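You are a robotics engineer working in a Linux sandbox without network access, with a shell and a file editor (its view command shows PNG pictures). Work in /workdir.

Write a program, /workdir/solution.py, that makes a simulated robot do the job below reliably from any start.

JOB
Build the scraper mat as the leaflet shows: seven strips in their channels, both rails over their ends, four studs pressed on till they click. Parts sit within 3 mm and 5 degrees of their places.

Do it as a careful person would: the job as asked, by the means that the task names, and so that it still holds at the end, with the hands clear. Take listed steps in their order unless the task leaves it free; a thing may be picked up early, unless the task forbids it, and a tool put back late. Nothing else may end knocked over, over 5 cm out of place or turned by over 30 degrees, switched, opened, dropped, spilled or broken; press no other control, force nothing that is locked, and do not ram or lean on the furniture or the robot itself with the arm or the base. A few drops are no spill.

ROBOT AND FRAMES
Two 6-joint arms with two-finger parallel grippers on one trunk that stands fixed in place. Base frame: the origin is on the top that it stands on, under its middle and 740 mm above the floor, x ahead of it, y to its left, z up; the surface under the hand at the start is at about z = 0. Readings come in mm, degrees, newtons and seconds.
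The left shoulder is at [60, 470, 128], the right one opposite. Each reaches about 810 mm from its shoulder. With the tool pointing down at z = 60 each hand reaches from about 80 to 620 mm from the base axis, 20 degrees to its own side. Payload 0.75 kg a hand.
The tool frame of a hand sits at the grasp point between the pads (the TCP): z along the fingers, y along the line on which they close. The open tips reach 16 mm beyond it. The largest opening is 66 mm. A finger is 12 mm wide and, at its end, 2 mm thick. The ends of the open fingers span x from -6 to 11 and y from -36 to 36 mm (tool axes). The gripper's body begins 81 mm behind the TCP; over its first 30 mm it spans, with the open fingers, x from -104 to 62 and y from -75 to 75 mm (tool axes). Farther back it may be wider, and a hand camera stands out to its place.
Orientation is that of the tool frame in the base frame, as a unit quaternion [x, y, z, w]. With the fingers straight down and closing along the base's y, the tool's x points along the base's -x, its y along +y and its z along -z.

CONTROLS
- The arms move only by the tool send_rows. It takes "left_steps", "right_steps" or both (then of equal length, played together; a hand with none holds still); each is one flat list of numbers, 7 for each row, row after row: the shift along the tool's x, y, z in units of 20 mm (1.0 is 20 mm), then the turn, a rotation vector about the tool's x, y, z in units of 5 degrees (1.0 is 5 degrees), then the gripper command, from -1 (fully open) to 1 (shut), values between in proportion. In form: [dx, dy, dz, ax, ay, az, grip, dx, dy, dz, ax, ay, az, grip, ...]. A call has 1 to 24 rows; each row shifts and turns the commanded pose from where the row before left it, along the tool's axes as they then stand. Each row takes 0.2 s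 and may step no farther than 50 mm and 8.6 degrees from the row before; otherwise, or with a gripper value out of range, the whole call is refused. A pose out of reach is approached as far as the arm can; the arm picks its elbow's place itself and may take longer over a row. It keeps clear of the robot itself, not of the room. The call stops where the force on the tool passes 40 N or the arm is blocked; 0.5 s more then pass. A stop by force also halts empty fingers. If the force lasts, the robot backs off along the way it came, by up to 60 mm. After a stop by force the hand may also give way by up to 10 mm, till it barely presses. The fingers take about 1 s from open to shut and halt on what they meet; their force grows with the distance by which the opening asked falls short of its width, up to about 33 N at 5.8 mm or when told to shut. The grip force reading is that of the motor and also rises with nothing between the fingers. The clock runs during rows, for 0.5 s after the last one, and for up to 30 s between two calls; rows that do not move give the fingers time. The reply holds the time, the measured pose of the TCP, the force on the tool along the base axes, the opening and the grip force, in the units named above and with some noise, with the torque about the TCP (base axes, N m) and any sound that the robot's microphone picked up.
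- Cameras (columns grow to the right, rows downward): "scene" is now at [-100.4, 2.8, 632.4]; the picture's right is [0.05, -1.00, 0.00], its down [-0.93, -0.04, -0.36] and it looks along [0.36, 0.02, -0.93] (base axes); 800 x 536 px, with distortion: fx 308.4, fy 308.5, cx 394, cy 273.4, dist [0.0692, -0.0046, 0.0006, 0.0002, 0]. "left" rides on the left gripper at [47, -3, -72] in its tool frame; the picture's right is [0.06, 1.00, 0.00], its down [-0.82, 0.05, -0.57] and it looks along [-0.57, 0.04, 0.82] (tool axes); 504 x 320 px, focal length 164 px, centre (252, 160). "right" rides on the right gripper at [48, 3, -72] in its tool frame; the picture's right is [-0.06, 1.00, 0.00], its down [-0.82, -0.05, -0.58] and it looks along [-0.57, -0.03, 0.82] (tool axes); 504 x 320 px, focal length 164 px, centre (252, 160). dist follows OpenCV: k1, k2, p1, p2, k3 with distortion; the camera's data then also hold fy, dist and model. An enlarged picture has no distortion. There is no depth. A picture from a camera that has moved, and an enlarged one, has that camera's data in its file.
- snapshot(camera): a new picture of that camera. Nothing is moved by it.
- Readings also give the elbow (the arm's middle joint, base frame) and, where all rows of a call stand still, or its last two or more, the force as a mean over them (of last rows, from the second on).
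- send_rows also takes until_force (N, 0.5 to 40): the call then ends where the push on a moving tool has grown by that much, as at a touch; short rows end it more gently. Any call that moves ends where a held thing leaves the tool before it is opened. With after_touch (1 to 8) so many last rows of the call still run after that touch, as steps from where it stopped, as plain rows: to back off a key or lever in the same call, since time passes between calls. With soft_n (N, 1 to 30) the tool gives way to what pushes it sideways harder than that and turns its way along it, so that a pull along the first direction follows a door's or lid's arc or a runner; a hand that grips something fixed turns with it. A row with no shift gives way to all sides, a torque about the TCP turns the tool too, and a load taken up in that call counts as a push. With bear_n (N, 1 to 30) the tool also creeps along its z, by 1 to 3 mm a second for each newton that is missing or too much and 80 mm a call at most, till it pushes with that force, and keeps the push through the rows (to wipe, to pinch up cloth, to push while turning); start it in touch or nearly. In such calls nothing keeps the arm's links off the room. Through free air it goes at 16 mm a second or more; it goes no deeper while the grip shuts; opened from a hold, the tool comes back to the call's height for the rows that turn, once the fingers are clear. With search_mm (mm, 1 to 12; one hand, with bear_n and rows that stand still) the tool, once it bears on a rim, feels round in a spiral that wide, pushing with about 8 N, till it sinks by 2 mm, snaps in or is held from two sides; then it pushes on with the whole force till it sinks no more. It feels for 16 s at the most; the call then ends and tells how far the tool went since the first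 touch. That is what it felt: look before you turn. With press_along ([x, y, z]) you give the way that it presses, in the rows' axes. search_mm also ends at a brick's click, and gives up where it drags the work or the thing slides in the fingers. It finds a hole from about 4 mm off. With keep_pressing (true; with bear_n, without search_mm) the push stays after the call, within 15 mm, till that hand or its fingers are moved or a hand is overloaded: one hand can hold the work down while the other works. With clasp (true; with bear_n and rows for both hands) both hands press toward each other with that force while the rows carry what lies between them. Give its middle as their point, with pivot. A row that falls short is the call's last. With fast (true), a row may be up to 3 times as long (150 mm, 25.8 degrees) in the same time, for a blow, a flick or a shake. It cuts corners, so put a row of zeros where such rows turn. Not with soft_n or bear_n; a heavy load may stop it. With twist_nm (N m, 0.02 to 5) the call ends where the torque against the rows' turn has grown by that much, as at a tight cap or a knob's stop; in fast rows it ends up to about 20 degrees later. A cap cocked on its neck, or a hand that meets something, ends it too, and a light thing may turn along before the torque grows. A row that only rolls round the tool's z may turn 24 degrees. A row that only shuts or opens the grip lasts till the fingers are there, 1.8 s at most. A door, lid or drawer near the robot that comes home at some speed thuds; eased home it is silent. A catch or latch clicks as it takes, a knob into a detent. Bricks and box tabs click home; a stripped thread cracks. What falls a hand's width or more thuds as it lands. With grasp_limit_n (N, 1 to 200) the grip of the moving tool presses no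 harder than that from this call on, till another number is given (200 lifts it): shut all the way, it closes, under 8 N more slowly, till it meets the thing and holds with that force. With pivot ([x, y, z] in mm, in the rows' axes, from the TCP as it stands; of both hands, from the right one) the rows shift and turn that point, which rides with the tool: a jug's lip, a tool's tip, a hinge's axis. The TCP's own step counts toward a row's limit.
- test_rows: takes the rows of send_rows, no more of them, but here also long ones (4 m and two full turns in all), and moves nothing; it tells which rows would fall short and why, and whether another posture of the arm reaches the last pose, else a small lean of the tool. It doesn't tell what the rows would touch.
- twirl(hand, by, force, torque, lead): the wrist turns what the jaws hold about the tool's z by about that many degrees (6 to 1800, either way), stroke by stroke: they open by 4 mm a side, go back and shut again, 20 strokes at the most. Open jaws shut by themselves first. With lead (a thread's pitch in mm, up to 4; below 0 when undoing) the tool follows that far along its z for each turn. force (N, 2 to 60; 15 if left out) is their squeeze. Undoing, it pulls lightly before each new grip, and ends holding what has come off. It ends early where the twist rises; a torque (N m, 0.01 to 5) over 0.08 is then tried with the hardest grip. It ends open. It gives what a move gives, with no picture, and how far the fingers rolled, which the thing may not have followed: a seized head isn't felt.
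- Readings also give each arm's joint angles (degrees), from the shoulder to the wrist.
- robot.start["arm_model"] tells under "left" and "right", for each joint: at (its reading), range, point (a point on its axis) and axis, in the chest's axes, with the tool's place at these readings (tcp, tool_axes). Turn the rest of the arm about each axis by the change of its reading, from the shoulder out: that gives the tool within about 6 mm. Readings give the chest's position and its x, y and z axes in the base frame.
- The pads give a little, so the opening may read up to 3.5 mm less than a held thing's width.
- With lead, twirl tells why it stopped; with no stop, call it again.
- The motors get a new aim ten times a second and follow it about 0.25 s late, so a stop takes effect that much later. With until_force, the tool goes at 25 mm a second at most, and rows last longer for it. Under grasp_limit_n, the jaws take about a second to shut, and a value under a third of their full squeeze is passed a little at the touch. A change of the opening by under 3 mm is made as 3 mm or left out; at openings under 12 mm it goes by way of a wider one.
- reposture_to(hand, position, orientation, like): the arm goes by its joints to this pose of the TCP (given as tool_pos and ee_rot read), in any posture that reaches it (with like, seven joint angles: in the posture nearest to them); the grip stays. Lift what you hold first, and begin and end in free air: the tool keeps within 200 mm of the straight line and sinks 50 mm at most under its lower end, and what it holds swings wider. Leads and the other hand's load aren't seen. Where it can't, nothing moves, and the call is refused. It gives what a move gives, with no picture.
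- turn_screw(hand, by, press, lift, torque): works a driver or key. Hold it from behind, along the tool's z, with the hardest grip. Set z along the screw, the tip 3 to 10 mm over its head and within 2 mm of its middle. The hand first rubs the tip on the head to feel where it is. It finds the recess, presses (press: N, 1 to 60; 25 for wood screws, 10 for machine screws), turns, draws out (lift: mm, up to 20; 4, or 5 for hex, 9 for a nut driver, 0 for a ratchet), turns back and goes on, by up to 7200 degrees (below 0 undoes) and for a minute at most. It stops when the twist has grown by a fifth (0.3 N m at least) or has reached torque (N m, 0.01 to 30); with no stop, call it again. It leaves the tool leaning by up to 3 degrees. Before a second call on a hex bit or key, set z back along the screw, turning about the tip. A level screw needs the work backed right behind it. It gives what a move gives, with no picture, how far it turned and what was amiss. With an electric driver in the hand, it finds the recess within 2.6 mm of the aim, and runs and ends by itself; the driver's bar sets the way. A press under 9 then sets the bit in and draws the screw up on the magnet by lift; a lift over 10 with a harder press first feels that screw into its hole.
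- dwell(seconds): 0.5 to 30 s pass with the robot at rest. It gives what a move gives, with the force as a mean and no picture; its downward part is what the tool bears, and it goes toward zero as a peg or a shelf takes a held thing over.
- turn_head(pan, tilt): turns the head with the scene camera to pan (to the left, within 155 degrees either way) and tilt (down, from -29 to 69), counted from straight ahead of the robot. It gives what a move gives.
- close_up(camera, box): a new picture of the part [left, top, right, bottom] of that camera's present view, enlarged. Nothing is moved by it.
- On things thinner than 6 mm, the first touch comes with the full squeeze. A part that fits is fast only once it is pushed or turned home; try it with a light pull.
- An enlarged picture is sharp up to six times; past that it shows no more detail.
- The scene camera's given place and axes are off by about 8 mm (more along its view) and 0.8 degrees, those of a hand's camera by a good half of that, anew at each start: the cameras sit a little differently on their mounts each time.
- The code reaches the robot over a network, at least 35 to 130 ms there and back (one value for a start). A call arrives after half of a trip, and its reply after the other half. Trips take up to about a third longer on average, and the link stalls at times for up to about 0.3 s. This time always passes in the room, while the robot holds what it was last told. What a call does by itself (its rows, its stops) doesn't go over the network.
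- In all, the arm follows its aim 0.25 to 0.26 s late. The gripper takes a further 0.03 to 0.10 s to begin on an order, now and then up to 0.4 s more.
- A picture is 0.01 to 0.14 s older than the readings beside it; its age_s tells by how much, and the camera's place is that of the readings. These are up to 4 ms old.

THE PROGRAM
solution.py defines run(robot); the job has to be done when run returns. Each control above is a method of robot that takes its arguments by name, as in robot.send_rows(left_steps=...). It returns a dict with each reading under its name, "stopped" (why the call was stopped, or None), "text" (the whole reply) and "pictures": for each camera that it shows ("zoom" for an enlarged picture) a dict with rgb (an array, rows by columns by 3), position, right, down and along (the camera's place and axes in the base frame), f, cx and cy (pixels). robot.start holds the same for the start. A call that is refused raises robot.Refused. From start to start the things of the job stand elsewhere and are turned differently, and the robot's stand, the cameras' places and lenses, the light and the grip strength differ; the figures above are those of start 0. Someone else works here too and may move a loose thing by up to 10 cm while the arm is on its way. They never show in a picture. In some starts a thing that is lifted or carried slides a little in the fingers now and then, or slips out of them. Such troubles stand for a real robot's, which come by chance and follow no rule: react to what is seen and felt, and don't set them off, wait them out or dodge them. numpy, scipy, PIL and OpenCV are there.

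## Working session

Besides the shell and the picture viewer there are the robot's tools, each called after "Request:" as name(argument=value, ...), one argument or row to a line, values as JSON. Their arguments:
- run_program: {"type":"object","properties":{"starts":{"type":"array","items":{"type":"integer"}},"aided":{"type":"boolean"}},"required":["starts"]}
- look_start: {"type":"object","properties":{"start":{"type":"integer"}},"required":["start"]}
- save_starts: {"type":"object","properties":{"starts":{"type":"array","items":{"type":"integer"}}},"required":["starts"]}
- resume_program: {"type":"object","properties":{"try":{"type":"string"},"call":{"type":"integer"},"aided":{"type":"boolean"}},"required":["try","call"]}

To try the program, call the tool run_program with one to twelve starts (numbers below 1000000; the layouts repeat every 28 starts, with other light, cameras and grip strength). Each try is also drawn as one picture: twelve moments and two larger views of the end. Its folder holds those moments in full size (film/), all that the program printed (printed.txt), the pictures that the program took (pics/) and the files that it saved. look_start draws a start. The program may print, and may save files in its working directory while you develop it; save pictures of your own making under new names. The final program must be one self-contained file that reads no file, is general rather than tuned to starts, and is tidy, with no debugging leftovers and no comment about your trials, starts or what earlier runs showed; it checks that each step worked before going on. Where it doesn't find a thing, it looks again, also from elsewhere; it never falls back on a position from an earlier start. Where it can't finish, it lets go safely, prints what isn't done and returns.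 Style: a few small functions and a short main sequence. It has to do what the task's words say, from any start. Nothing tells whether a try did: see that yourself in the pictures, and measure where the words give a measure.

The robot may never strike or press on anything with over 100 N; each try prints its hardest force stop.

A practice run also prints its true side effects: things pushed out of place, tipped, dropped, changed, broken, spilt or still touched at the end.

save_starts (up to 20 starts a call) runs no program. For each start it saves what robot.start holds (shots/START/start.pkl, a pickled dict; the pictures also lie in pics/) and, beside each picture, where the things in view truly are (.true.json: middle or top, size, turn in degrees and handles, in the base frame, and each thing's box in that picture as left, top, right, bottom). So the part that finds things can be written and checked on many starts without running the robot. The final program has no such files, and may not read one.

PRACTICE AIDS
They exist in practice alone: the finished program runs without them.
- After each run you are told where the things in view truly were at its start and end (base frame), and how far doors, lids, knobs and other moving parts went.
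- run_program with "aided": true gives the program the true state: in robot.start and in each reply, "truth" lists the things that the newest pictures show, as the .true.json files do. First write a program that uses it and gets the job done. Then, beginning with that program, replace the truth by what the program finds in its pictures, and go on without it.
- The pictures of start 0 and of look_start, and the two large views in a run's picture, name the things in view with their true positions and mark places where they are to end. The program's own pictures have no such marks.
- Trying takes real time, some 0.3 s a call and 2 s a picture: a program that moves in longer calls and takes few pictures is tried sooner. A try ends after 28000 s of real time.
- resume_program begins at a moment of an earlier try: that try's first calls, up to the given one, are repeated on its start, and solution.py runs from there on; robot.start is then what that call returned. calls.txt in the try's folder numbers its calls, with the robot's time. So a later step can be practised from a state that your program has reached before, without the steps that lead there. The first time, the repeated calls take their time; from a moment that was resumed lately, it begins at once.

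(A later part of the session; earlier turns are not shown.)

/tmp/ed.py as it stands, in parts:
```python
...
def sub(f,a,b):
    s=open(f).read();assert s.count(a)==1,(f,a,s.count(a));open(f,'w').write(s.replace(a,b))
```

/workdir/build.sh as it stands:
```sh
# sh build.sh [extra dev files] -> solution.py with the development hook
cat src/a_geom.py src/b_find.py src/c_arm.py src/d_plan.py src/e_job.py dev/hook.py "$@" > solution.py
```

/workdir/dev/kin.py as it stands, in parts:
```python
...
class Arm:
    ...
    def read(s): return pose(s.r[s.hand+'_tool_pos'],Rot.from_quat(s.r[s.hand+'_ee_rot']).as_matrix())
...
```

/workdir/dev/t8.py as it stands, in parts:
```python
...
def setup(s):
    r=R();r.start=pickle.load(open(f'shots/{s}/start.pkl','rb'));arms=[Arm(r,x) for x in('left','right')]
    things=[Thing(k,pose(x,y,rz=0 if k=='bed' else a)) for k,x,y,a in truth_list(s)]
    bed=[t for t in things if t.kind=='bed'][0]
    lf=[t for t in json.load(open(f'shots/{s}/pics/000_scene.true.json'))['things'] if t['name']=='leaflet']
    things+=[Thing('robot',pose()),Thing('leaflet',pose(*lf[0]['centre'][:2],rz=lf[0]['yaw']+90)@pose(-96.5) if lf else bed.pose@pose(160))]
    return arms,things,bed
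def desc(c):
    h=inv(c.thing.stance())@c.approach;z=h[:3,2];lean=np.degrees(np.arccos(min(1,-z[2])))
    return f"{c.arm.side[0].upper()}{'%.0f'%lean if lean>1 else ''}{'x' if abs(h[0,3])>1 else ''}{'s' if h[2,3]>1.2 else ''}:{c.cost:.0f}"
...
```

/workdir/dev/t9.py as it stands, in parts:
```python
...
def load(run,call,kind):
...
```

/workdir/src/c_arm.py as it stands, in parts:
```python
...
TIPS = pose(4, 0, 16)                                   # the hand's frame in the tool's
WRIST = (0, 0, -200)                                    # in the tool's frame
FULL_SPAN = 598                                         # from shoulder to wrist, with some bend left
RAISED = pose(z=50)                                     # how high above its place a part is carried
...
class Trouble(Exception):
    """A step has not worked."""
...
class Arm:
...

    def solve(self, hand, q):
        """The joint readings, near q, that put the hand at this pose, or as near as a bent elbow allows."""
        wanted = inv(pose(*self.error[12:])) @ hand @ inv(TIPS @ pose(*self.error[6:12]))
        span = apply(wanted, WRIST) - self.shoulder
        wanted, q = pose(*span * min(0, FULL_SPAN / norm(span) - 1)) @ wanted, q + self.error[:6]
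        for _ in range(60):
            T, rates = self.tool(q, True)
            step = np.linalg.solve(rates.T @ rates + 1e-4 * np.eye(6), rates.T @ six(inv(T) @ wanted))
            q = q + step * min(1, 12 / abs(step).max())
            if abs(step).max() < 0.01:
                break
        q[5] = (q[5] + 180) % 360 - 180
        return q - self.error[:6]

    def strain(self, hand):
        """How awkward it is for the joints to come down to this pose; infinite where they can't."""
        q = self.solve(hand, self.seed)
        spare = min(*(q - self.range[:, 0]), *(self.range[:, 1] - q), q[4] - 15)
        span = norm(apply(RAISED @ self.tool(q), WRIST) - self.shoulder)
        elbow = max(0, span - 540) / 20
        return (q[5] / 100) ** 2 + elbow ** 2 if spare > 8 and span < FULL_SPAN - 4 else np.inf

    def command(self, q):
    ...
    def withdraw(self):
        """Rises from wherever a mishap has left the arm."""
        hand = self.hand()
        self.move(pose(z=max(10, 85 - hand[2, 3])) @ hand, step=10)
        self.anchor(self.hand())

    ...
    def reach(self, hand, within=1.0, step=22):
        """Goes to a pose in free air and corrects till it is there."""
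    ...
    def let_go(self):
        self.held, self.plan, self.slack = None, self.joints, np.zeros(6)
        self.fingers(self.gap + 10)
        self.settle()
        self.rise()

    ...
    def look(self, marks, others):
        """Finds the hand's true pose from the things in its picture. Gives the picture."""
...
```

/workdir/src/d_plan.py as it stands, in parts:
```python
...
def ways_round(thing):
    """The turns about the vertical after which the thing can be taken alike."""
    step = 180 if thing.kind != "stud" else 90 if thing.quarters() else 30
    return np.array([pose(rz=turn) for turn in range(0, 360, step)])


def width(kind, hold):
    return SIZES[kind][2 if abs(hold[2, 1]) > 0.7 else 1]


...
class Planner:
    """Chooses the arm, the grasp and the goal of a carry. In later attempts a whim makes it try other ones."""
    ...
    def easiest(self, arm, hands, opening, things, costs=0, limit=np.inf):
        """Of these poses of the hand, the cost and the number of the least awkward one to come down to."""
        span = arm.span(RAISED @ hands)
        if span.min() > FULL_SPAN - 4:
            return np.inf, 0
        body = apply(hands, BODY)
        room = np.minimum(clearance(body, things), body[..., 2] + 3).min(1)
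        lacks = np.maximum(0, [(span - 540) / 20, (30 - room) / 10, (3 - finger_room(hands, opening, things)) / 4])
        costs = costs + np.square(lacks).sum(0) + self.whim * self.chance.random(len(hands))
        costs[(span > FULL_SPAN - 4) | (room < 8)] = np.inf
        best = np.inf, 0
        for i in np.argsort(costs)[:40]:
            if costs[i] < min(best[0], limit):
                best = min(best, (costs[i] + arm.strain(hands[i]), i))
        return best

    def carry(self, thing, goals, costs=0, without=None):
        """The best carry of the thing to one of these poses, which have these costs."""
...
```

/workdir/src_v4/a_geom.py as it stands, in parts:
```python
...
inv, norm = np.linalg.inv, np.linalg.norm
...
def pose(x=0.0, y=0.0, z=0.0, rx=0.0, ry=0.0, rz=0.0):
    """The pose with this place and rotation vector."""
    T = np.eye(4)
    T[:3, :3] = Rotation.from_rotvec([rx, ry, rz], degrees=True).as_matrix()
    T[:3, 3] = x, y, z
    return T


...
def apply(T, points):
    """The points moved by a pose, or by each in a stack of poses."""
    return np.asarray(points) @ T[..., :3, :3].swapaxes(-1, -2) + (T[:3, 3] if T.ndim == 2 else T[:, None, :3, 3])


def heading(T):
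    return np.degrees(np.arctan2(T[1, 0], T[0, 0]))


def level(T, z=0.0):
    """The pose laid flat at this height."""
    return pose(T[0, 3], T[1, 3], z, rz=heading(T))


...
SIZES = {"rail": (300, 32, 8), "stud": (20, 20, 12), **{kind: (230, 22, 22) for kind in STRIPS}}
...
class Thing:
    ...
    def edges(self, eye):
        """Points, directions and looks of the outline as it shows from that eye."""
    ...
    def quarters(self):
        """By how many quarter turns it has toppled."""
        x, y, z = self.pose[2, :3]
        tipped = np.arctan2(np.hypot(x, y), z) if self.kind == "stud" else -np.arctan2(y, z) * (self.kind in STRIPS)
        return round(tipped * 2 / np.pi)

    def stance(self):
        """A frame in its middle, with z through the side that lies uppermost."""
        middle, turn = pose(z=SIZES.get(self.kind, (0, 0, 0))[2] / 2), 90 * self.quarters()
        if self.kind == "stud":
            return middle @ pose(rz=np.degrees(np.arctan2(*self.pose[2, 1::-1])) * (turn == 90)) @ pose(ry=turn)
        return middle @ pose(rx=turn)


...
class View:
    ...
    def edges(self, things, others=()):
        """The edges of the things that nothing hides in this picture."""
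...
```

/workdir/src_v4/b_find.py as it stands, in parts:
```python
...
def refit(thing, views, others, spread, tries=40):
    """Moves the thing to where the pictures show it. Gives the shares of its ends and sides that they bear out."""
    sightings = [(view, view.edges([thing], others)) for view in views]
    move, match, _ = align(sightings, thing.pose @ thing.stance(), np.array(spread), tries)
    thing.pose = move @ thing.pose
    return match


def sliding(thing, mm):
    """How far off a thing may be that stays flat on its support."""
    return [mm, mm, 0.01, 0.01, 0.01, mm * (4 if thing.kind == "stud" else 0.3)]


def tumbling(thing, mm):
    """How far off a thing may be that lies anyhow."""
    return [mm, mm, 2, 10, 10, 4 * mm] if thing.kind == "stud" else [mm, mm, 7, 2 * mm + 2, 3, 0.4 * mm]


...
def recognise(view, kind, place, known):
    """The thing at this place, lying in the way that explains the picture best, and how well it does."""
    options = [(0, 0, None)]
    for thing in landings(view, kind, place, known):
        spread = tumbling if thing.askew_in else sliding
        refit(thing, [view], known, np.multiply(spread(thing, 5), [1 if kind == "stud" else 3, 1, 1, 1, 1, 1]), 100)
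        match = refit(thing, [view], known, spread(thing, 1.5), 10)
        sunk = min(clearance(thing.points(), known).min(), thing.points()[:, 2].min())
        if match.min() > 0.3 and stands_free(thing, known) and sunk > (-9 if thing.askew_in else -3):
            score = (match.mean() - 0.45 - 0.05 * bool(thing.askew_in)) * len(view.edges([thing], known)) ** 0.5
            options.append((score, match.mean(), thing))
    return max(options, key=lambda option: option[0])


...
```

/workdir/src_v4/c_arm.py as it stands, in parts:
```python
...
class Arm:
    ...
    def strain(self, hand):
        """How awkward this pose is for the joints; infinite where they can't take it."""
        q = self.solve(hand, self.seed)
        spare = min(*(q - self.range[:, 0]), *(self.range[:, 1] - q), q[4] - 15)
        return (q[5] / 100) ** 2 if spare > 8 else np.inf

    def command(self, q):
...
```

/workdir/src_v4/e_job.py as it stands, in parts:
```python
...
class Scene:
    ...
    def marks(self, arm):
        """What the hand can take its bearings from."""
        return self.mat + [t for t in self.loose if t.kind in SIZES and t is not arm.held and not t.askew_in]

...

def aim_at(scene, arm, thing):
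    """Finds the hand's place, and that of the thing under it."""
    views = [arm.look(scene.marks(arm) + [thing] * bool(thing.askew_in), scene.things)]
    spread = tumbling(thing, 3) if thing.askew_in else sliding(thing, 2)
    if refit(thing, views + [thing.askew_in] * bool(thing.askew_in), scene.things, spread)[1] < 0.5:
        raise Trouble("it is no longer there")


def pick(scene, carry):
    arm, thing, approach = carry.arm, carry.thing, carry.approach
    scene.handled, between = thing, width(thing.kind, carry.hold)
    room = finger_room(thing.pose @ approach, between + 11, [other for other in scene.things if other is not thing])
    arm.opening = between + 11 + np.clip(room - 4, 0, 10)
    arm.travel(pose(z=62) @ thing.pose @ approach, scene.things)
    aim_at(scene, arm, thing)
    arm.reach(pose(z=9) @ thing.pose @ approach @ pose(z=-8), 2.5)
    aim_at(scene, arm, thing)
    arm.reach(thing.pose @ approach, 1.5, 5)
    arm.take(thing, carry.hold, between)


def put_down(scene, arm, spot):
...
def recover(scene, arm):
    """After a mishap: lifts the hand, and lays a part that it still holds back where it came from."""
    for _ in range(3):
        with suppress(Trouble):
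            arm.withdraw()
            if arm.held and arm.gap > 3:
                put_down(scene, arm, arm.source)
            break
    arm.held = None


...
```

```bash
cd /workdir; cat > /tmp/e1.py <<'E'
exec(open('/tmp/ed.py').read())
C='src/c_arm.py';D='src/d_plan.py';J='src/e_job.py';B='src/b_find.py'
sub(C,'''WRIST = (0, 0, -200)                                    # in the tool's frame
''','')
sub(C,'''    def solve(self, hand, q):
        """The joint readings, near q, that put the hand at this pose, or as near as a bent elbow allows."""
        wanted = inv(pose(*self.error[12:])) @ hand @ inv(TIPS @ pose(*self.error[6:12]))
        span = apply(wanted, WRIST) - self.shoulder
        wanted, q = pose(*span * min(0, FULL_SPAN / norm(span) - 1)) @ wanted, q + self.error[:6]
''','''    def aims(self, hand):
        """For a pose of the hand, or a stack of them: the model's tool pose, and the way from shoulder to wrist."""
        tool = inv(pose(*self.error[12:])) @ hand @ inv(TIPS @ pose(*self.error[6:12]))
        return tool, (tool @ (0, 0, -200, 1))[..., :3] - self.shoulder

    def solve(self, hand, q):
        """The joint readings, near q, that put the hand at this pose, or as near as a bent elbow allows."""
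        wanted, span = self.aims(hand)
        wanted, q = pose(*span * min(0, FULL_SPAN / norm(span) - 1)) @ wanted, q + self.error[:6]
''')
sub(C,'''        """How awkward it is for the joints to come down to this pose; infinite where they can't."""
''','''        """How awkward this pose is for the joints; infinite where they can't take it."""
''')
sub(C,'''        span = norm(apply(RAISED @ self.tool(q), WRIST) - self.shoulder)
        elbow = max(0, span - 540) / 20
        return (q[5] / 100) ** 2 + elbow ** 2 if spare > 8 and span < FULL_SPAN - 4 else np.inf
''','''        return (q[5] / 100) ** 2 if spare > 8 else np.inf
''')
sub(D,'''        span = arm.span(RAISED @ hands)
        if span.min() > FULL_SPAN - 4:
''','''        spare = FULL_SPAN - norm(arm.aims(RAISED @ hands)[1], axis=1)
        if spare.max() < 0:
''')
sub(D,'[(span - 540) / 20,','[(55 - spare) / 18,')
sub(D,'costs[(span > FULL_SPAN - 4) |','costs[(spare < 0) |')
sub(B,'''            score = (match.mean() - 0.45 - 0.05 * bool(thing.askew_in)) * len(view.edges([thing], known)) ** 0.5
''','''            odd = bool(thing.askew_in) + bool(thing.quarters())
            score = (match.mean() - 0.45 - 0.04 * odd) * len(view.edges([thing], known)) ** 0.5
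''')
sub(J,'''    """Finds the hand's place, and that of the thing under it."""
    views = [arm.look(scene.marks(arm) + [thing] * bool(thing.askew_in), scene.things)]
    spread = tumbling(thing, 3) if thing.askew_in else sliding(thing, 2)
    if refit(thing, views + [thing.askew_in] * bool(thing.askew_in), scene.things, spread)[1] < 0.5:
        raise Trouble("it is no longer there")
''','''    """Finds the hand's place, and that of the thing under it."""
    view = arm.look(scene.marks(arm) + [thing] * bool(thing.askew_in), scene.things)
    views, spread = ([view, thing.askew_in], tumbling(thing, 3)) if thing.askew_in else ([view], sliding(thing, 2))
    match = refit(thing, views, scene.things, spread)
    if match.mean() < 0.8:
        others = [other for other in scene.things if other is not thing]
        _, share, seen = recognise(view, thing.kind, level(thing.pose @ thing.stance()), others)
        if share > 0.9 and abs(seen.quarters()) != abs(thing.quarters()):
            thing.pose, thing.askew_in = seen.pose, seen.askew_in
            raise Trouble("it lies another way up")
    if match[1] < 0.5:
        raise Trouble("it is no longer there")
''')
sub(J,'''    scene.handled, between = thing, width(thing.kind, carry.hold)
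''','''    between = width(thing.kind, carry.hold)
''')
sub(J,'''    aim_at(scene, arm, thing)
    arm.reach(pose(z=9)''','''    aim_at(scene, arm, thing)
    scene.handled = thing
    arm.reach(pose(z=9)''')
sub(J,'''    """After a mishap: lifts the hand, and lays a part that it still holds back where it came from."""
    for _ in range(3):
        with suppress(Trouble):
            arm.withdraw()
            if arm.held and arm.gap > 3:
                put_down(scene, arm, arm.source)
            break
    arm.held = None
''','''    """After a mishap: lifts the hand, and lays a part that it still holds back where it came from, or else down."""
    for attempt in range(4):
        with suppress(Trouble):
            if arm.held and (attempt > 1 or arm.gap < 3):
                arm.let_go()
            arm.withdraw()
            if arm.held:
                put_down(scene, arm, arm.source)
            return
''')
E
python3 /tmp/e1.py; grep -n "held thing left" -A3 runs/018_start*/log.txt | grep "gap" | cut -c1-200 | head; grep -h -A6 "RECOVER" runs/018_start11[18]/log.txt | grep gap | cut -c1-40,100-200 | head
```

```text
runs/018_start111/log.txt-174-[98]   r 5 at [ 347.5 -202.3   59.3] off [0. 0. 0.] [0. 0. 0.] dq [0. 0. 0. 0. 0. 0.] F [-0.7 -1.1  0.1] gap 0.0 25.8 t 99.2
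runs/018_start111/log.txt-178-[99]   r 3 at [ 347.  -203.    89.3] off [-0.5 -0.7  4.3] [ 0.5 -0.5  0.3] dq [-0.01 -0.89  0.39 -0.02 -0.19 -0.35] F [ 0.6 -1.1 -8.1] gap 0.0 26.5 t 100.4
runs/018_start111/log.txt-179-[101]   r 16 at [ 298.8 -469.3  278.5] off [-1.2  0.7 -1.5] [-0.1  0.3  0.3] dq [ 0.22 -0.05  0.34 -0.06  0.03 -0.07] F [ 0.1  0.5 -8.8] gap 0.0 25.6 t 105.1
runs/018_start118/log.txt-265-[146]   l 19 at [228.8  29.3  65.1] off [0. 0. 0.] [0. 0. 0.] dq [0. 0. 0. 0. 0. 0.] F [ 3.7 -9.7  2.8] gap 0.0 24.3 t 174.2
runs/018_start118/log.txt-268-[147]   l 2 at [230.   28.2  95.9] off [ 1.2 -1.1 10.9] [-1.6 -0.8  0.1] dq [ 0.   -1.56  0.42 -0.2  -0.65  0.11] F [-0.7  1.8 -8.2] gap 0.0 23.2 t 175.2
runs/018_start118/log.txt-269-[149]   l 22 at [300.1 468.3 278.8] off [ 0.1 -1.7 -1.2] [ 0.1 -0.5 -0. ] dq [ 0.47 -0.35  0.53 -0.09 -0.65  0.41] F [-8.  -0.6 -9.4] gap 0.0 23.2 t 181.2
runs/018_start118/log.txt-599-[311]   r 5 at [ 162.3 -163.8   61.3] off [0. 0. 0.] [0. 0. 0.] dq [0. 0. 0. 0. 0. 0.] F [1.1 3.7 1.4] gap 0.0 23.5 t 425.4
runs/018_start118/log.txt-603-[312]   r 3 at [ 161.3 -161.3   88.4] off [-1.   2.5  3.4] [ 1.  -0.2 -0.3] dq [ 0.19 -0.59  0.01  0.22 -0.42  0.36] F [-0.2 -0.8 -8.5] gap 0.0 23.5 t 426.6
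runs/018_start118/log.txt-604-[315]   r 26 at [ 299.7 -468.4  277.9] off [-0.3  1.6 -2.1] [ 0.1  0.2 -0. ] dq [ 0.3  -0.03  0.44  0.07 -0.24  0.35] F [-9.5 -0.1 -9. ] gap 0.0 23.1 t 434.0
runs/018_start118/log.txt-1085-[533]   r 29 at [ 424.4 -348.9   56. ] off [0. 0. 0.] [ 0.  0. -0.] dq [0. 0. 0. 0. 0. 0.] F [-1.4 -0.5 -0.6] gap 0.0 24.3 t 695.8
[99]   r 3 at [ 347.  -203.    89.3] off.02 -0.19 -0.35] F [ 0.6 -1.1 -8.1] gap 0.0 26.5 t 100.4
[101]   r 16 at [ 298.8 -469.3  278.5] o-0.06  0.03 -0.07] F [ 0.1  0.5 -8.8] gap 0.0 25.6 t 105.1
[110]   r 6 at [ 344.8 -196.5   83.1] of0.28  0.   -0.07] F [-0.2 -1.4 -8.3] gap 43.0 0.1 t 114.9
[112]   r 16 at [ 300.1 -470.1  277.2] o-0.11 -0.16  0.36] F [ 0.5  1.2 -8.6] gap 43.0 0.1 t 119.6
[413]   l 6 at [459.  131.9 100.8] off [9 -0.14 -0.23] F [-1.1  0.4 -7.6] gap 0.0 0.0 t 484.2
[415]   l 19 at [301.2 469.9 279.2] off 2  -0.64 -0.16] F [-0.4 -1.  -6.7] gap 0.0 0.1 t 489.6
[147]   l 2 at [230.   28.2  95.9] off [  -0.65  0.11] F [-0.7  1.8 -8.2] gap 0.0 23.2 t 175.2
[149]   l 22 at [300.1 468.3 278.8] off 09 -0.65  0.41] F [-8.  -0.6 -9.4] gap 0.0 23.2 t 181.2
[312]   r 3 at [ 161.3 -161.3   88.4] of0.22 -0.42  0.36] F [-0.2 -0.8 -8.5] gap 0.0 23.5 t 426.6
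[315]   r 26 at [ 299.7 -468.4  277.9] o 0.07 -0.24  0.35] F [-9.5 -0.1 -9. ] gap 0.0 23.1 t 434.0
```

```bash
cd /workdir; cat dev/t8.py | head -40; sh build.sh; python3 -c "exec(open('solution.py').read())"; (python3 dev/t8.py $(seq 0 13) > /tmp/p1.txt &  python3 dev/t8.py $(seq 14 27) > /tmp/p2.txt; wait); cat /tmp/p1.txt /tmp/p2.txt | cut -c1-220 | head -70
```

```text
import sys,time;sys.path.insert(0,'dev')
from dbg import *
exec(''.join(open(f'src/{n}.py').read() for n in('a_geom','b_find','c_arm','d_plan','e_job')))
class R: pass
def setup(s):
    r=R();r.start=pickle.load(open(f'shots/{s}/start.pkl','rb'));arms=[Arm(r,x) for x in('left','right')]
    things=[Thing(k,pose(x,y,rz=0 if k=='bed' else a)) for k,x,y,a in truth_list(s)]
    bed=[t for t in things if t.kind=='bed'][0]
    lf=[t for t in json.load(open(f'shots/{s}/pics/000_scene.true.json'))['things'] if t['name']=='leaflet']
    things+=[Thing('robot',pose()),Thing('leaflet',pose(*lf[0]['centre'][:2],rz=lf[0]['yaw']+90)@pose(-96.5) if lf else bed.pose@pose(160))]
    return arms,things,bed
def desc(c):
    h=inv(c.thing.stance())@c.approach;z=h[:3,2];lean=np.degrees(np.arccos(min(1,-z[2])))
    return f"{c.arm.side[0].upper()}{'%.0f'%lean if lean>1 else ''}{'x' if abs(h[0,3])>1 else ''}{'s' if h[2,3]>1.2 else ''}:{c.cost:.0f}"
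if __name__=='__main__':
  for s in map(int,sys.argv[1:]):
    arms,things,bed=setup(s);done_=set()
    t0=time.time();out=[]
    for step in sum(layers(),[]):
        kind=step.kind;goal=bed.pose@step.place
        for i in range(3):
            parts=[t for t in things if t.kind==kind and t not in done_]
            try:
                if not parts: raise Trouble
                c=Planner(arms,things,0).next_carry(parts,goal)
            except Trouble: out.append(kind+':NONE');break
            done=c.goal[2,3]>1
            out.append(f"{kind[:3] if i==0 else '+'}"+desc(c)+('' if done else '@%d,%d'%tuple(c.goal[:2,3])));c.thing.pose=c.goal
            if done: done_.add(c.thing);break
    print(s,'%.0fs'%(time.time()-t0),' '.join(out),flush=True)
0 22s greR24:4 redL:0 redR12:2 bruL:0 bruL12:2 greL:0 greR:1 raiL12:3 raiR:3 stuR:6@110,60 +L:1 stuR:6@110,-60 +L:1 stuR:0 stuR12:3
1 13s greR12:1 redL:0 redR:1 bruL:0 bruL:5@130,20 +R:0 greL:0 greR:0 raiL24:9 raiR:2 stuL24:3 stuR24:5 stuR:0 stuR:1
2 24s greR:5@130,0 +L:0 redL:0 redR:5@130,0 +L:0 bruL:0 bruL:1 greL:0 greR12:2 raiL12:6 raiR12:7 stuL24:5 stuR:5@130,0 +L:0 stuR12:3 stuR:0
3 29s greR:5@150,40 +L:0 redL:0 redR12:3 bruL:0 bruL12:4 greL:0 greR:1 raiL12:5 raiR12:3 stuR:5@130,0 +L:0 stuR12:6@130,0 +L:0 stuR24:3 stuR24:6
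4 22s greR:5@170,0 +L:0 redL:0 redR:5@130,-40 +L:0 bruL:0 bruL:1 greL:0 greR12:2 raiL12:4 raiR24:7 stuL:0 stuR:5@130,0 +L:0 stuR12:2 stuR24:5
5 19s greR24:8@110,140 +L:0 redL:0 redL8:3 bruL:0 bruL:1 greL:0 greR12:2 raiL12:4 raiR24:7 stuL:0 stuR:5@130,0 +L:0 stuR12:2 stuR:0
6 26s greR:5@130,0 +L:0 redL:0 redR:5@130,0 +L:0 bruL:0 bruL:1 greL:0 greR12:1 raiL12:5 raiR24:6 stuL24:3 stuR:5@130,0 +L:0 stuR12:2 stuR:0
7 27s greR12:8@110,0 +L12:2 redL:0 redR12:7@110,0 +L12:2 bruL:0 bruL:1 greL:0 greR12:2 raiL12:4 raiR24:7 stuL:0 stuR:5@130,0 +L:0 stuR12:2 stuR:0
8 23s greR:5@130,0 +L:0 redL:0 redR:5@130,0 +L:0 bruL:0 bruL:1 greL:0 greR12:1 raiL12:4 raiR12:7 stuL24:3 stuR:5@130,0 +L:0 stuR12:2 stuR:0
9 24s greR12:2 redL:0 redR:1 bruL:0 bruL:5@130,0 +R:0 greL:0 greR:0 raiL24:9 raiR:3 stuR:6@130,0 +L:1 stuR24:7 stuR24:4 stud:NONE
10 15s greR12:6@130,-20 +L:1 redL:0 redR15:11@130,-20 +L:1 bruL:0 bruL:1 greL:0 greR12:2 raiL12:4 raiR24:7 stuL12:1 stuL12:1 stuR12:2 stuR24:6
11 21s greR:5@130,0 +L:0 redL:0 redR:5@130,0 +L:0 bruL:0 bruL:1 greL:0 greR12:2 raiL12:4 raiR24:6 stuL24:4 stuR:5@130,0 +L:0 stuR24:3 stuL24:8
12 28s greR12:2 redL:0 redR:1 bruL:0 bruL:5@130,0 +R:0 greL:0 greR:1 raiL24:9 raiR:3 stuR:6@130,0 +L:1 stuR24:5 stuR:0 stuR:0
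13 23s greR12:6@150,80 +L:0 redL:0 redR:6@150,0 +L:0 bruL:0 bruL:1 greL:0 greR12:1 raiL12:4 raiR24:7 stuL:1 stuR:5@130,0 +L:0 stuR12:2 stuR:0
14 18s greR:5@130,0 +L:0 redL:0 redR19:12@170,40 +L:0 bruL:0 bruL:1 greL:0 greR12:2 raiL12:4 raiR12:7 stuL24:4 stuR:5@130,0 +L:0 stuR12:2 stuR:0
15 32s greR:5@130,0 +L:0 redL:0 redR:5@130,0 +L:0 bruL:0 bruL:1 greL:0 greR12:2 raiL12:4 raiR24:6 stuR:5@130,0 +L:0 stuR:5@130,0 +L:0 stuR12:2 stuR:0
16 28s greR:5@190,40 +L:0 redL:0 redR:6@190,40 +L:0 bruL:0 bruL:1 greL:0 greR12:2 raiL12:4 raiL:2 stuR:5@130,0 +L:0 stuR:5@130,0 +L:0 stuR12:3 stuR24:4
17 24s greR12:6@150,60 +L:0 redL:0 redR:5@170,20 +L:0 bruL:0 bruL:1 greL:0 greR12:2 raiL12:4 raiR12:7 stuL:1 stuR:5@130,0 +L:0 stuR12:2 stuR:0
18 16s greR12:7@110,100 +L:0 redL:0 redR12:7@110,100 +L:0 bruL:0 bruL:1 greL:0 greR12:1 raiL12:4 raiR12:7 stuL:0 stuL12:1 stuR12:2 stuR:0
19 20s greR12:1 redL:0 redR:1 bruL:0 bruL:5@130,0 +R:0 greL:0 greR:0 raiL24:9 raiR:2 stuL24:3 stuR:5@130,0 +L:0 stuR:1 stuR24:5
20 22s greR24:8@130,120 +L:0 redL:0 redL14:5 bruL:0 bruL:1 greL:0 greR:1 raiL:3 raiR12:5 stuL12:1 stuR:6@110,-60 +L:1 stuR12:1 stuR12:2
21 25s greR24:6 redL:0 redR12:3 bruL:0 bruL12:4 greL:0 greR14:6 raiL12:8 raiR12:4 stuL:2 stuR:5@130,0 +L:0 stuR12:1 stuR:0
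22 17s greR:5@190,20 +L:0 redL:0 redR12:3 bruL:0 bruL12:4 greL:1 greR:0 raiL12:5 raiR12:3 stuL:0 stuL:0 stuR12:1 stuR24:4
23 24s greR24:8@110,120 +L:0 redL:0 redR24:9@110,120 +L:0 bruL:0 bruL:1 greL:0 greR12:2 raiL12:4 raiR12:7 stuL12:1 stuR:5@130,0 +L:0 stuR12:2 stuR:0
24 14s greR:5@130,-40 +L:0 redL:0 redR:5@130,-40 +L:0 bruL:0 bruL:1 greL:0 greR12:2 raiL12:4 raiR24:7 stuL:0 stuL:2 stuR12:2 stuR:0
25 22s greR12:1 redL:0 redR:1 bruL:0 bruL:5@130,0 +R:0 greL:0 greR:0 raiR24:8 raiL:2 stuR:5@130,0 +L:0 stuR24:5 stuR12:4 stuR24:4
26 29s greR12:2 redL:0 redR:1 bruL:0 bruL:5@130,0 +R:0 greL:0 greR:0 raiL24:9 raiR:2 stuL34:5 stuR24:5 stuR:0 stuR:0
27 33s greR12:1 redL:0 redR:0 bruL:0 bruL:5@130,0 +R:0 greL:0 greR:0 raiR24:9 raiL:2 stuR:6@130,0 +L:1 stuR:5@130,0 +L:0 stuR:0 stuR:0
```

```bash
cd /workdir; cat > /tmp/a.py <<'E'
exec(open('dev/t8.py').read().split("if __name__")[0])
out=[]
for s in range(28):
    arms,things,bed=setup(s)
    for t in things:
        if t.kind in SIZES:
            d=min(norm(t.pose[:2,3]-a.shoulder[:2]) for a in arms)
            if d>545: out.append((round(d),s,t.kind,t.pose[:2,3].round(0),round(heading(t.pose))))
for o in sorted(out,key=lambda o:-o[0])[:12]: print(o)
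arms,things,bed=setup(9)
print([(t.kind,t.pose[:2,3].round()) for t in things if t.kind in('stud','leaflet','bed')])
for t in things:
    if t.kind=='stud':
        P=Planner(arms,things,0);c=P.carry(t,pose(130,-100)@ways_round(t));print(t.pose[:2,3],c.arm and desc(c))
E
python3 /tmp/a.py
```

```text
(640, 4, 'stud', array([ 605., -134.]), 49)
(638, 11, 'stud', array([504.,  12.]), -83)
(632, 3, 'stud', array([503., -20.]), -109)
(612, 9, 'stud', array([ 613., -207.]), -100)
(609, 10, 'stud', array([ 577., -149.]), -97)
(597, 14, 'red', array([500., -66.]), -89)
(592, 19, 'stud', array([ 576., -179.]), 0)
(592, 22, 'stud', array([ 594., -215.]), 159)
(588, 25, 'stud', array([ 620., -290.]), -45)
(583, 23, 'green', array([ 609., -272.]), 54)
(582, 9, 'stud', array([ 604., -262.]), -168)
(579, 10, 'red', array([501., -95.]), 90)
[('stud', array([ 40., -89.])), ('stud', array([ 613., -207.])), ('stud', array([ 604., -262.])), ('stud', array([ 135., -270.])), ('bed', array([345.,   0.])), ('leaflet', array([505.,   0.]))]
[ 40. -89.] R12:2
[ 613. -207.] None
[ 604. -262.] R24:4
[ 135. -270.] R:0
```

```bash
cd /workdir; grep -E "PICK r.*stud|refit leaflet" runs/018_start121/log.txt | cut -c1-200 | tail -7; python3 - <<'E'
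import json,cv2,glob
for t in json.load(open('shots/9/pics/000_scene.true.json'))['things']:
    if t['name'] in('leaflet',): print(t)
f=sorted(glob.glob('runs/018_start121/film/*.png'))
im=cv2.imread(f[1]);print(im.shape);h,w=im.shape[:2]
cv2.imwrite('/tmp/m.png',cv2.resize(im[:h*6//10,w//4:w*3//4+40],None,fx=2,fy=2,interpolation=cv2.INTER_CUBIC))
E
```

```text
[394]   refit leaflet match 1.00 1.00 moved [ 0.5  -0.2   0.    0.   -0.    0.01] at [496.4  52.1   0.   -0.    0.   -2. ]
[448]   refit leaflet match 0.95 1.00 moved [ 0.44 -0.19  0.    0.   -0.    0.02] at [496.4  52.1   0.   -0.    0.   -2. ]
[448] PICK right stud [ 598.4 -264.1    6.    -0.    -0.    -2.3] q0  cost 3.7 hold [  0.    0.   -1.    6.3 -23.4  29.6] goal [235.1 138.9  21.    0.   -0.   29.3]
[533]   refit leaflet match 0.93 1.00 moved [ 0.46 -0.23  0.    0.   -0.    0.04] at [496.4  52.    0.   -0.    0.   -2. ]
[533] PICK right stud [ 36.5 -85.6   6.    0.    0.    2.3] q0  cost 3.4 hold [  0.    0.   -1.    6.3 -10.9  59.8] goal [ 447.5 -140.    21.     0.    -0.    -0.6]
[584]   refit leaflet match 0.95 1.00 moved [ 0.41 -0.18  0.    0.   -0.   -0.06] at [496.3  52.1   0.    0.    0.   -2. ]
[584] PICK right stud [ 607.6 -208.8    6.    -0.    -0.    -0.2] q0  cost 5.7 hold [   0.     0.    -1.    25.1   14.5 -117.9] goal [ 231.3 -137.8   21.    -0.    -0.   179.4]
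(400, 640, 3)
```

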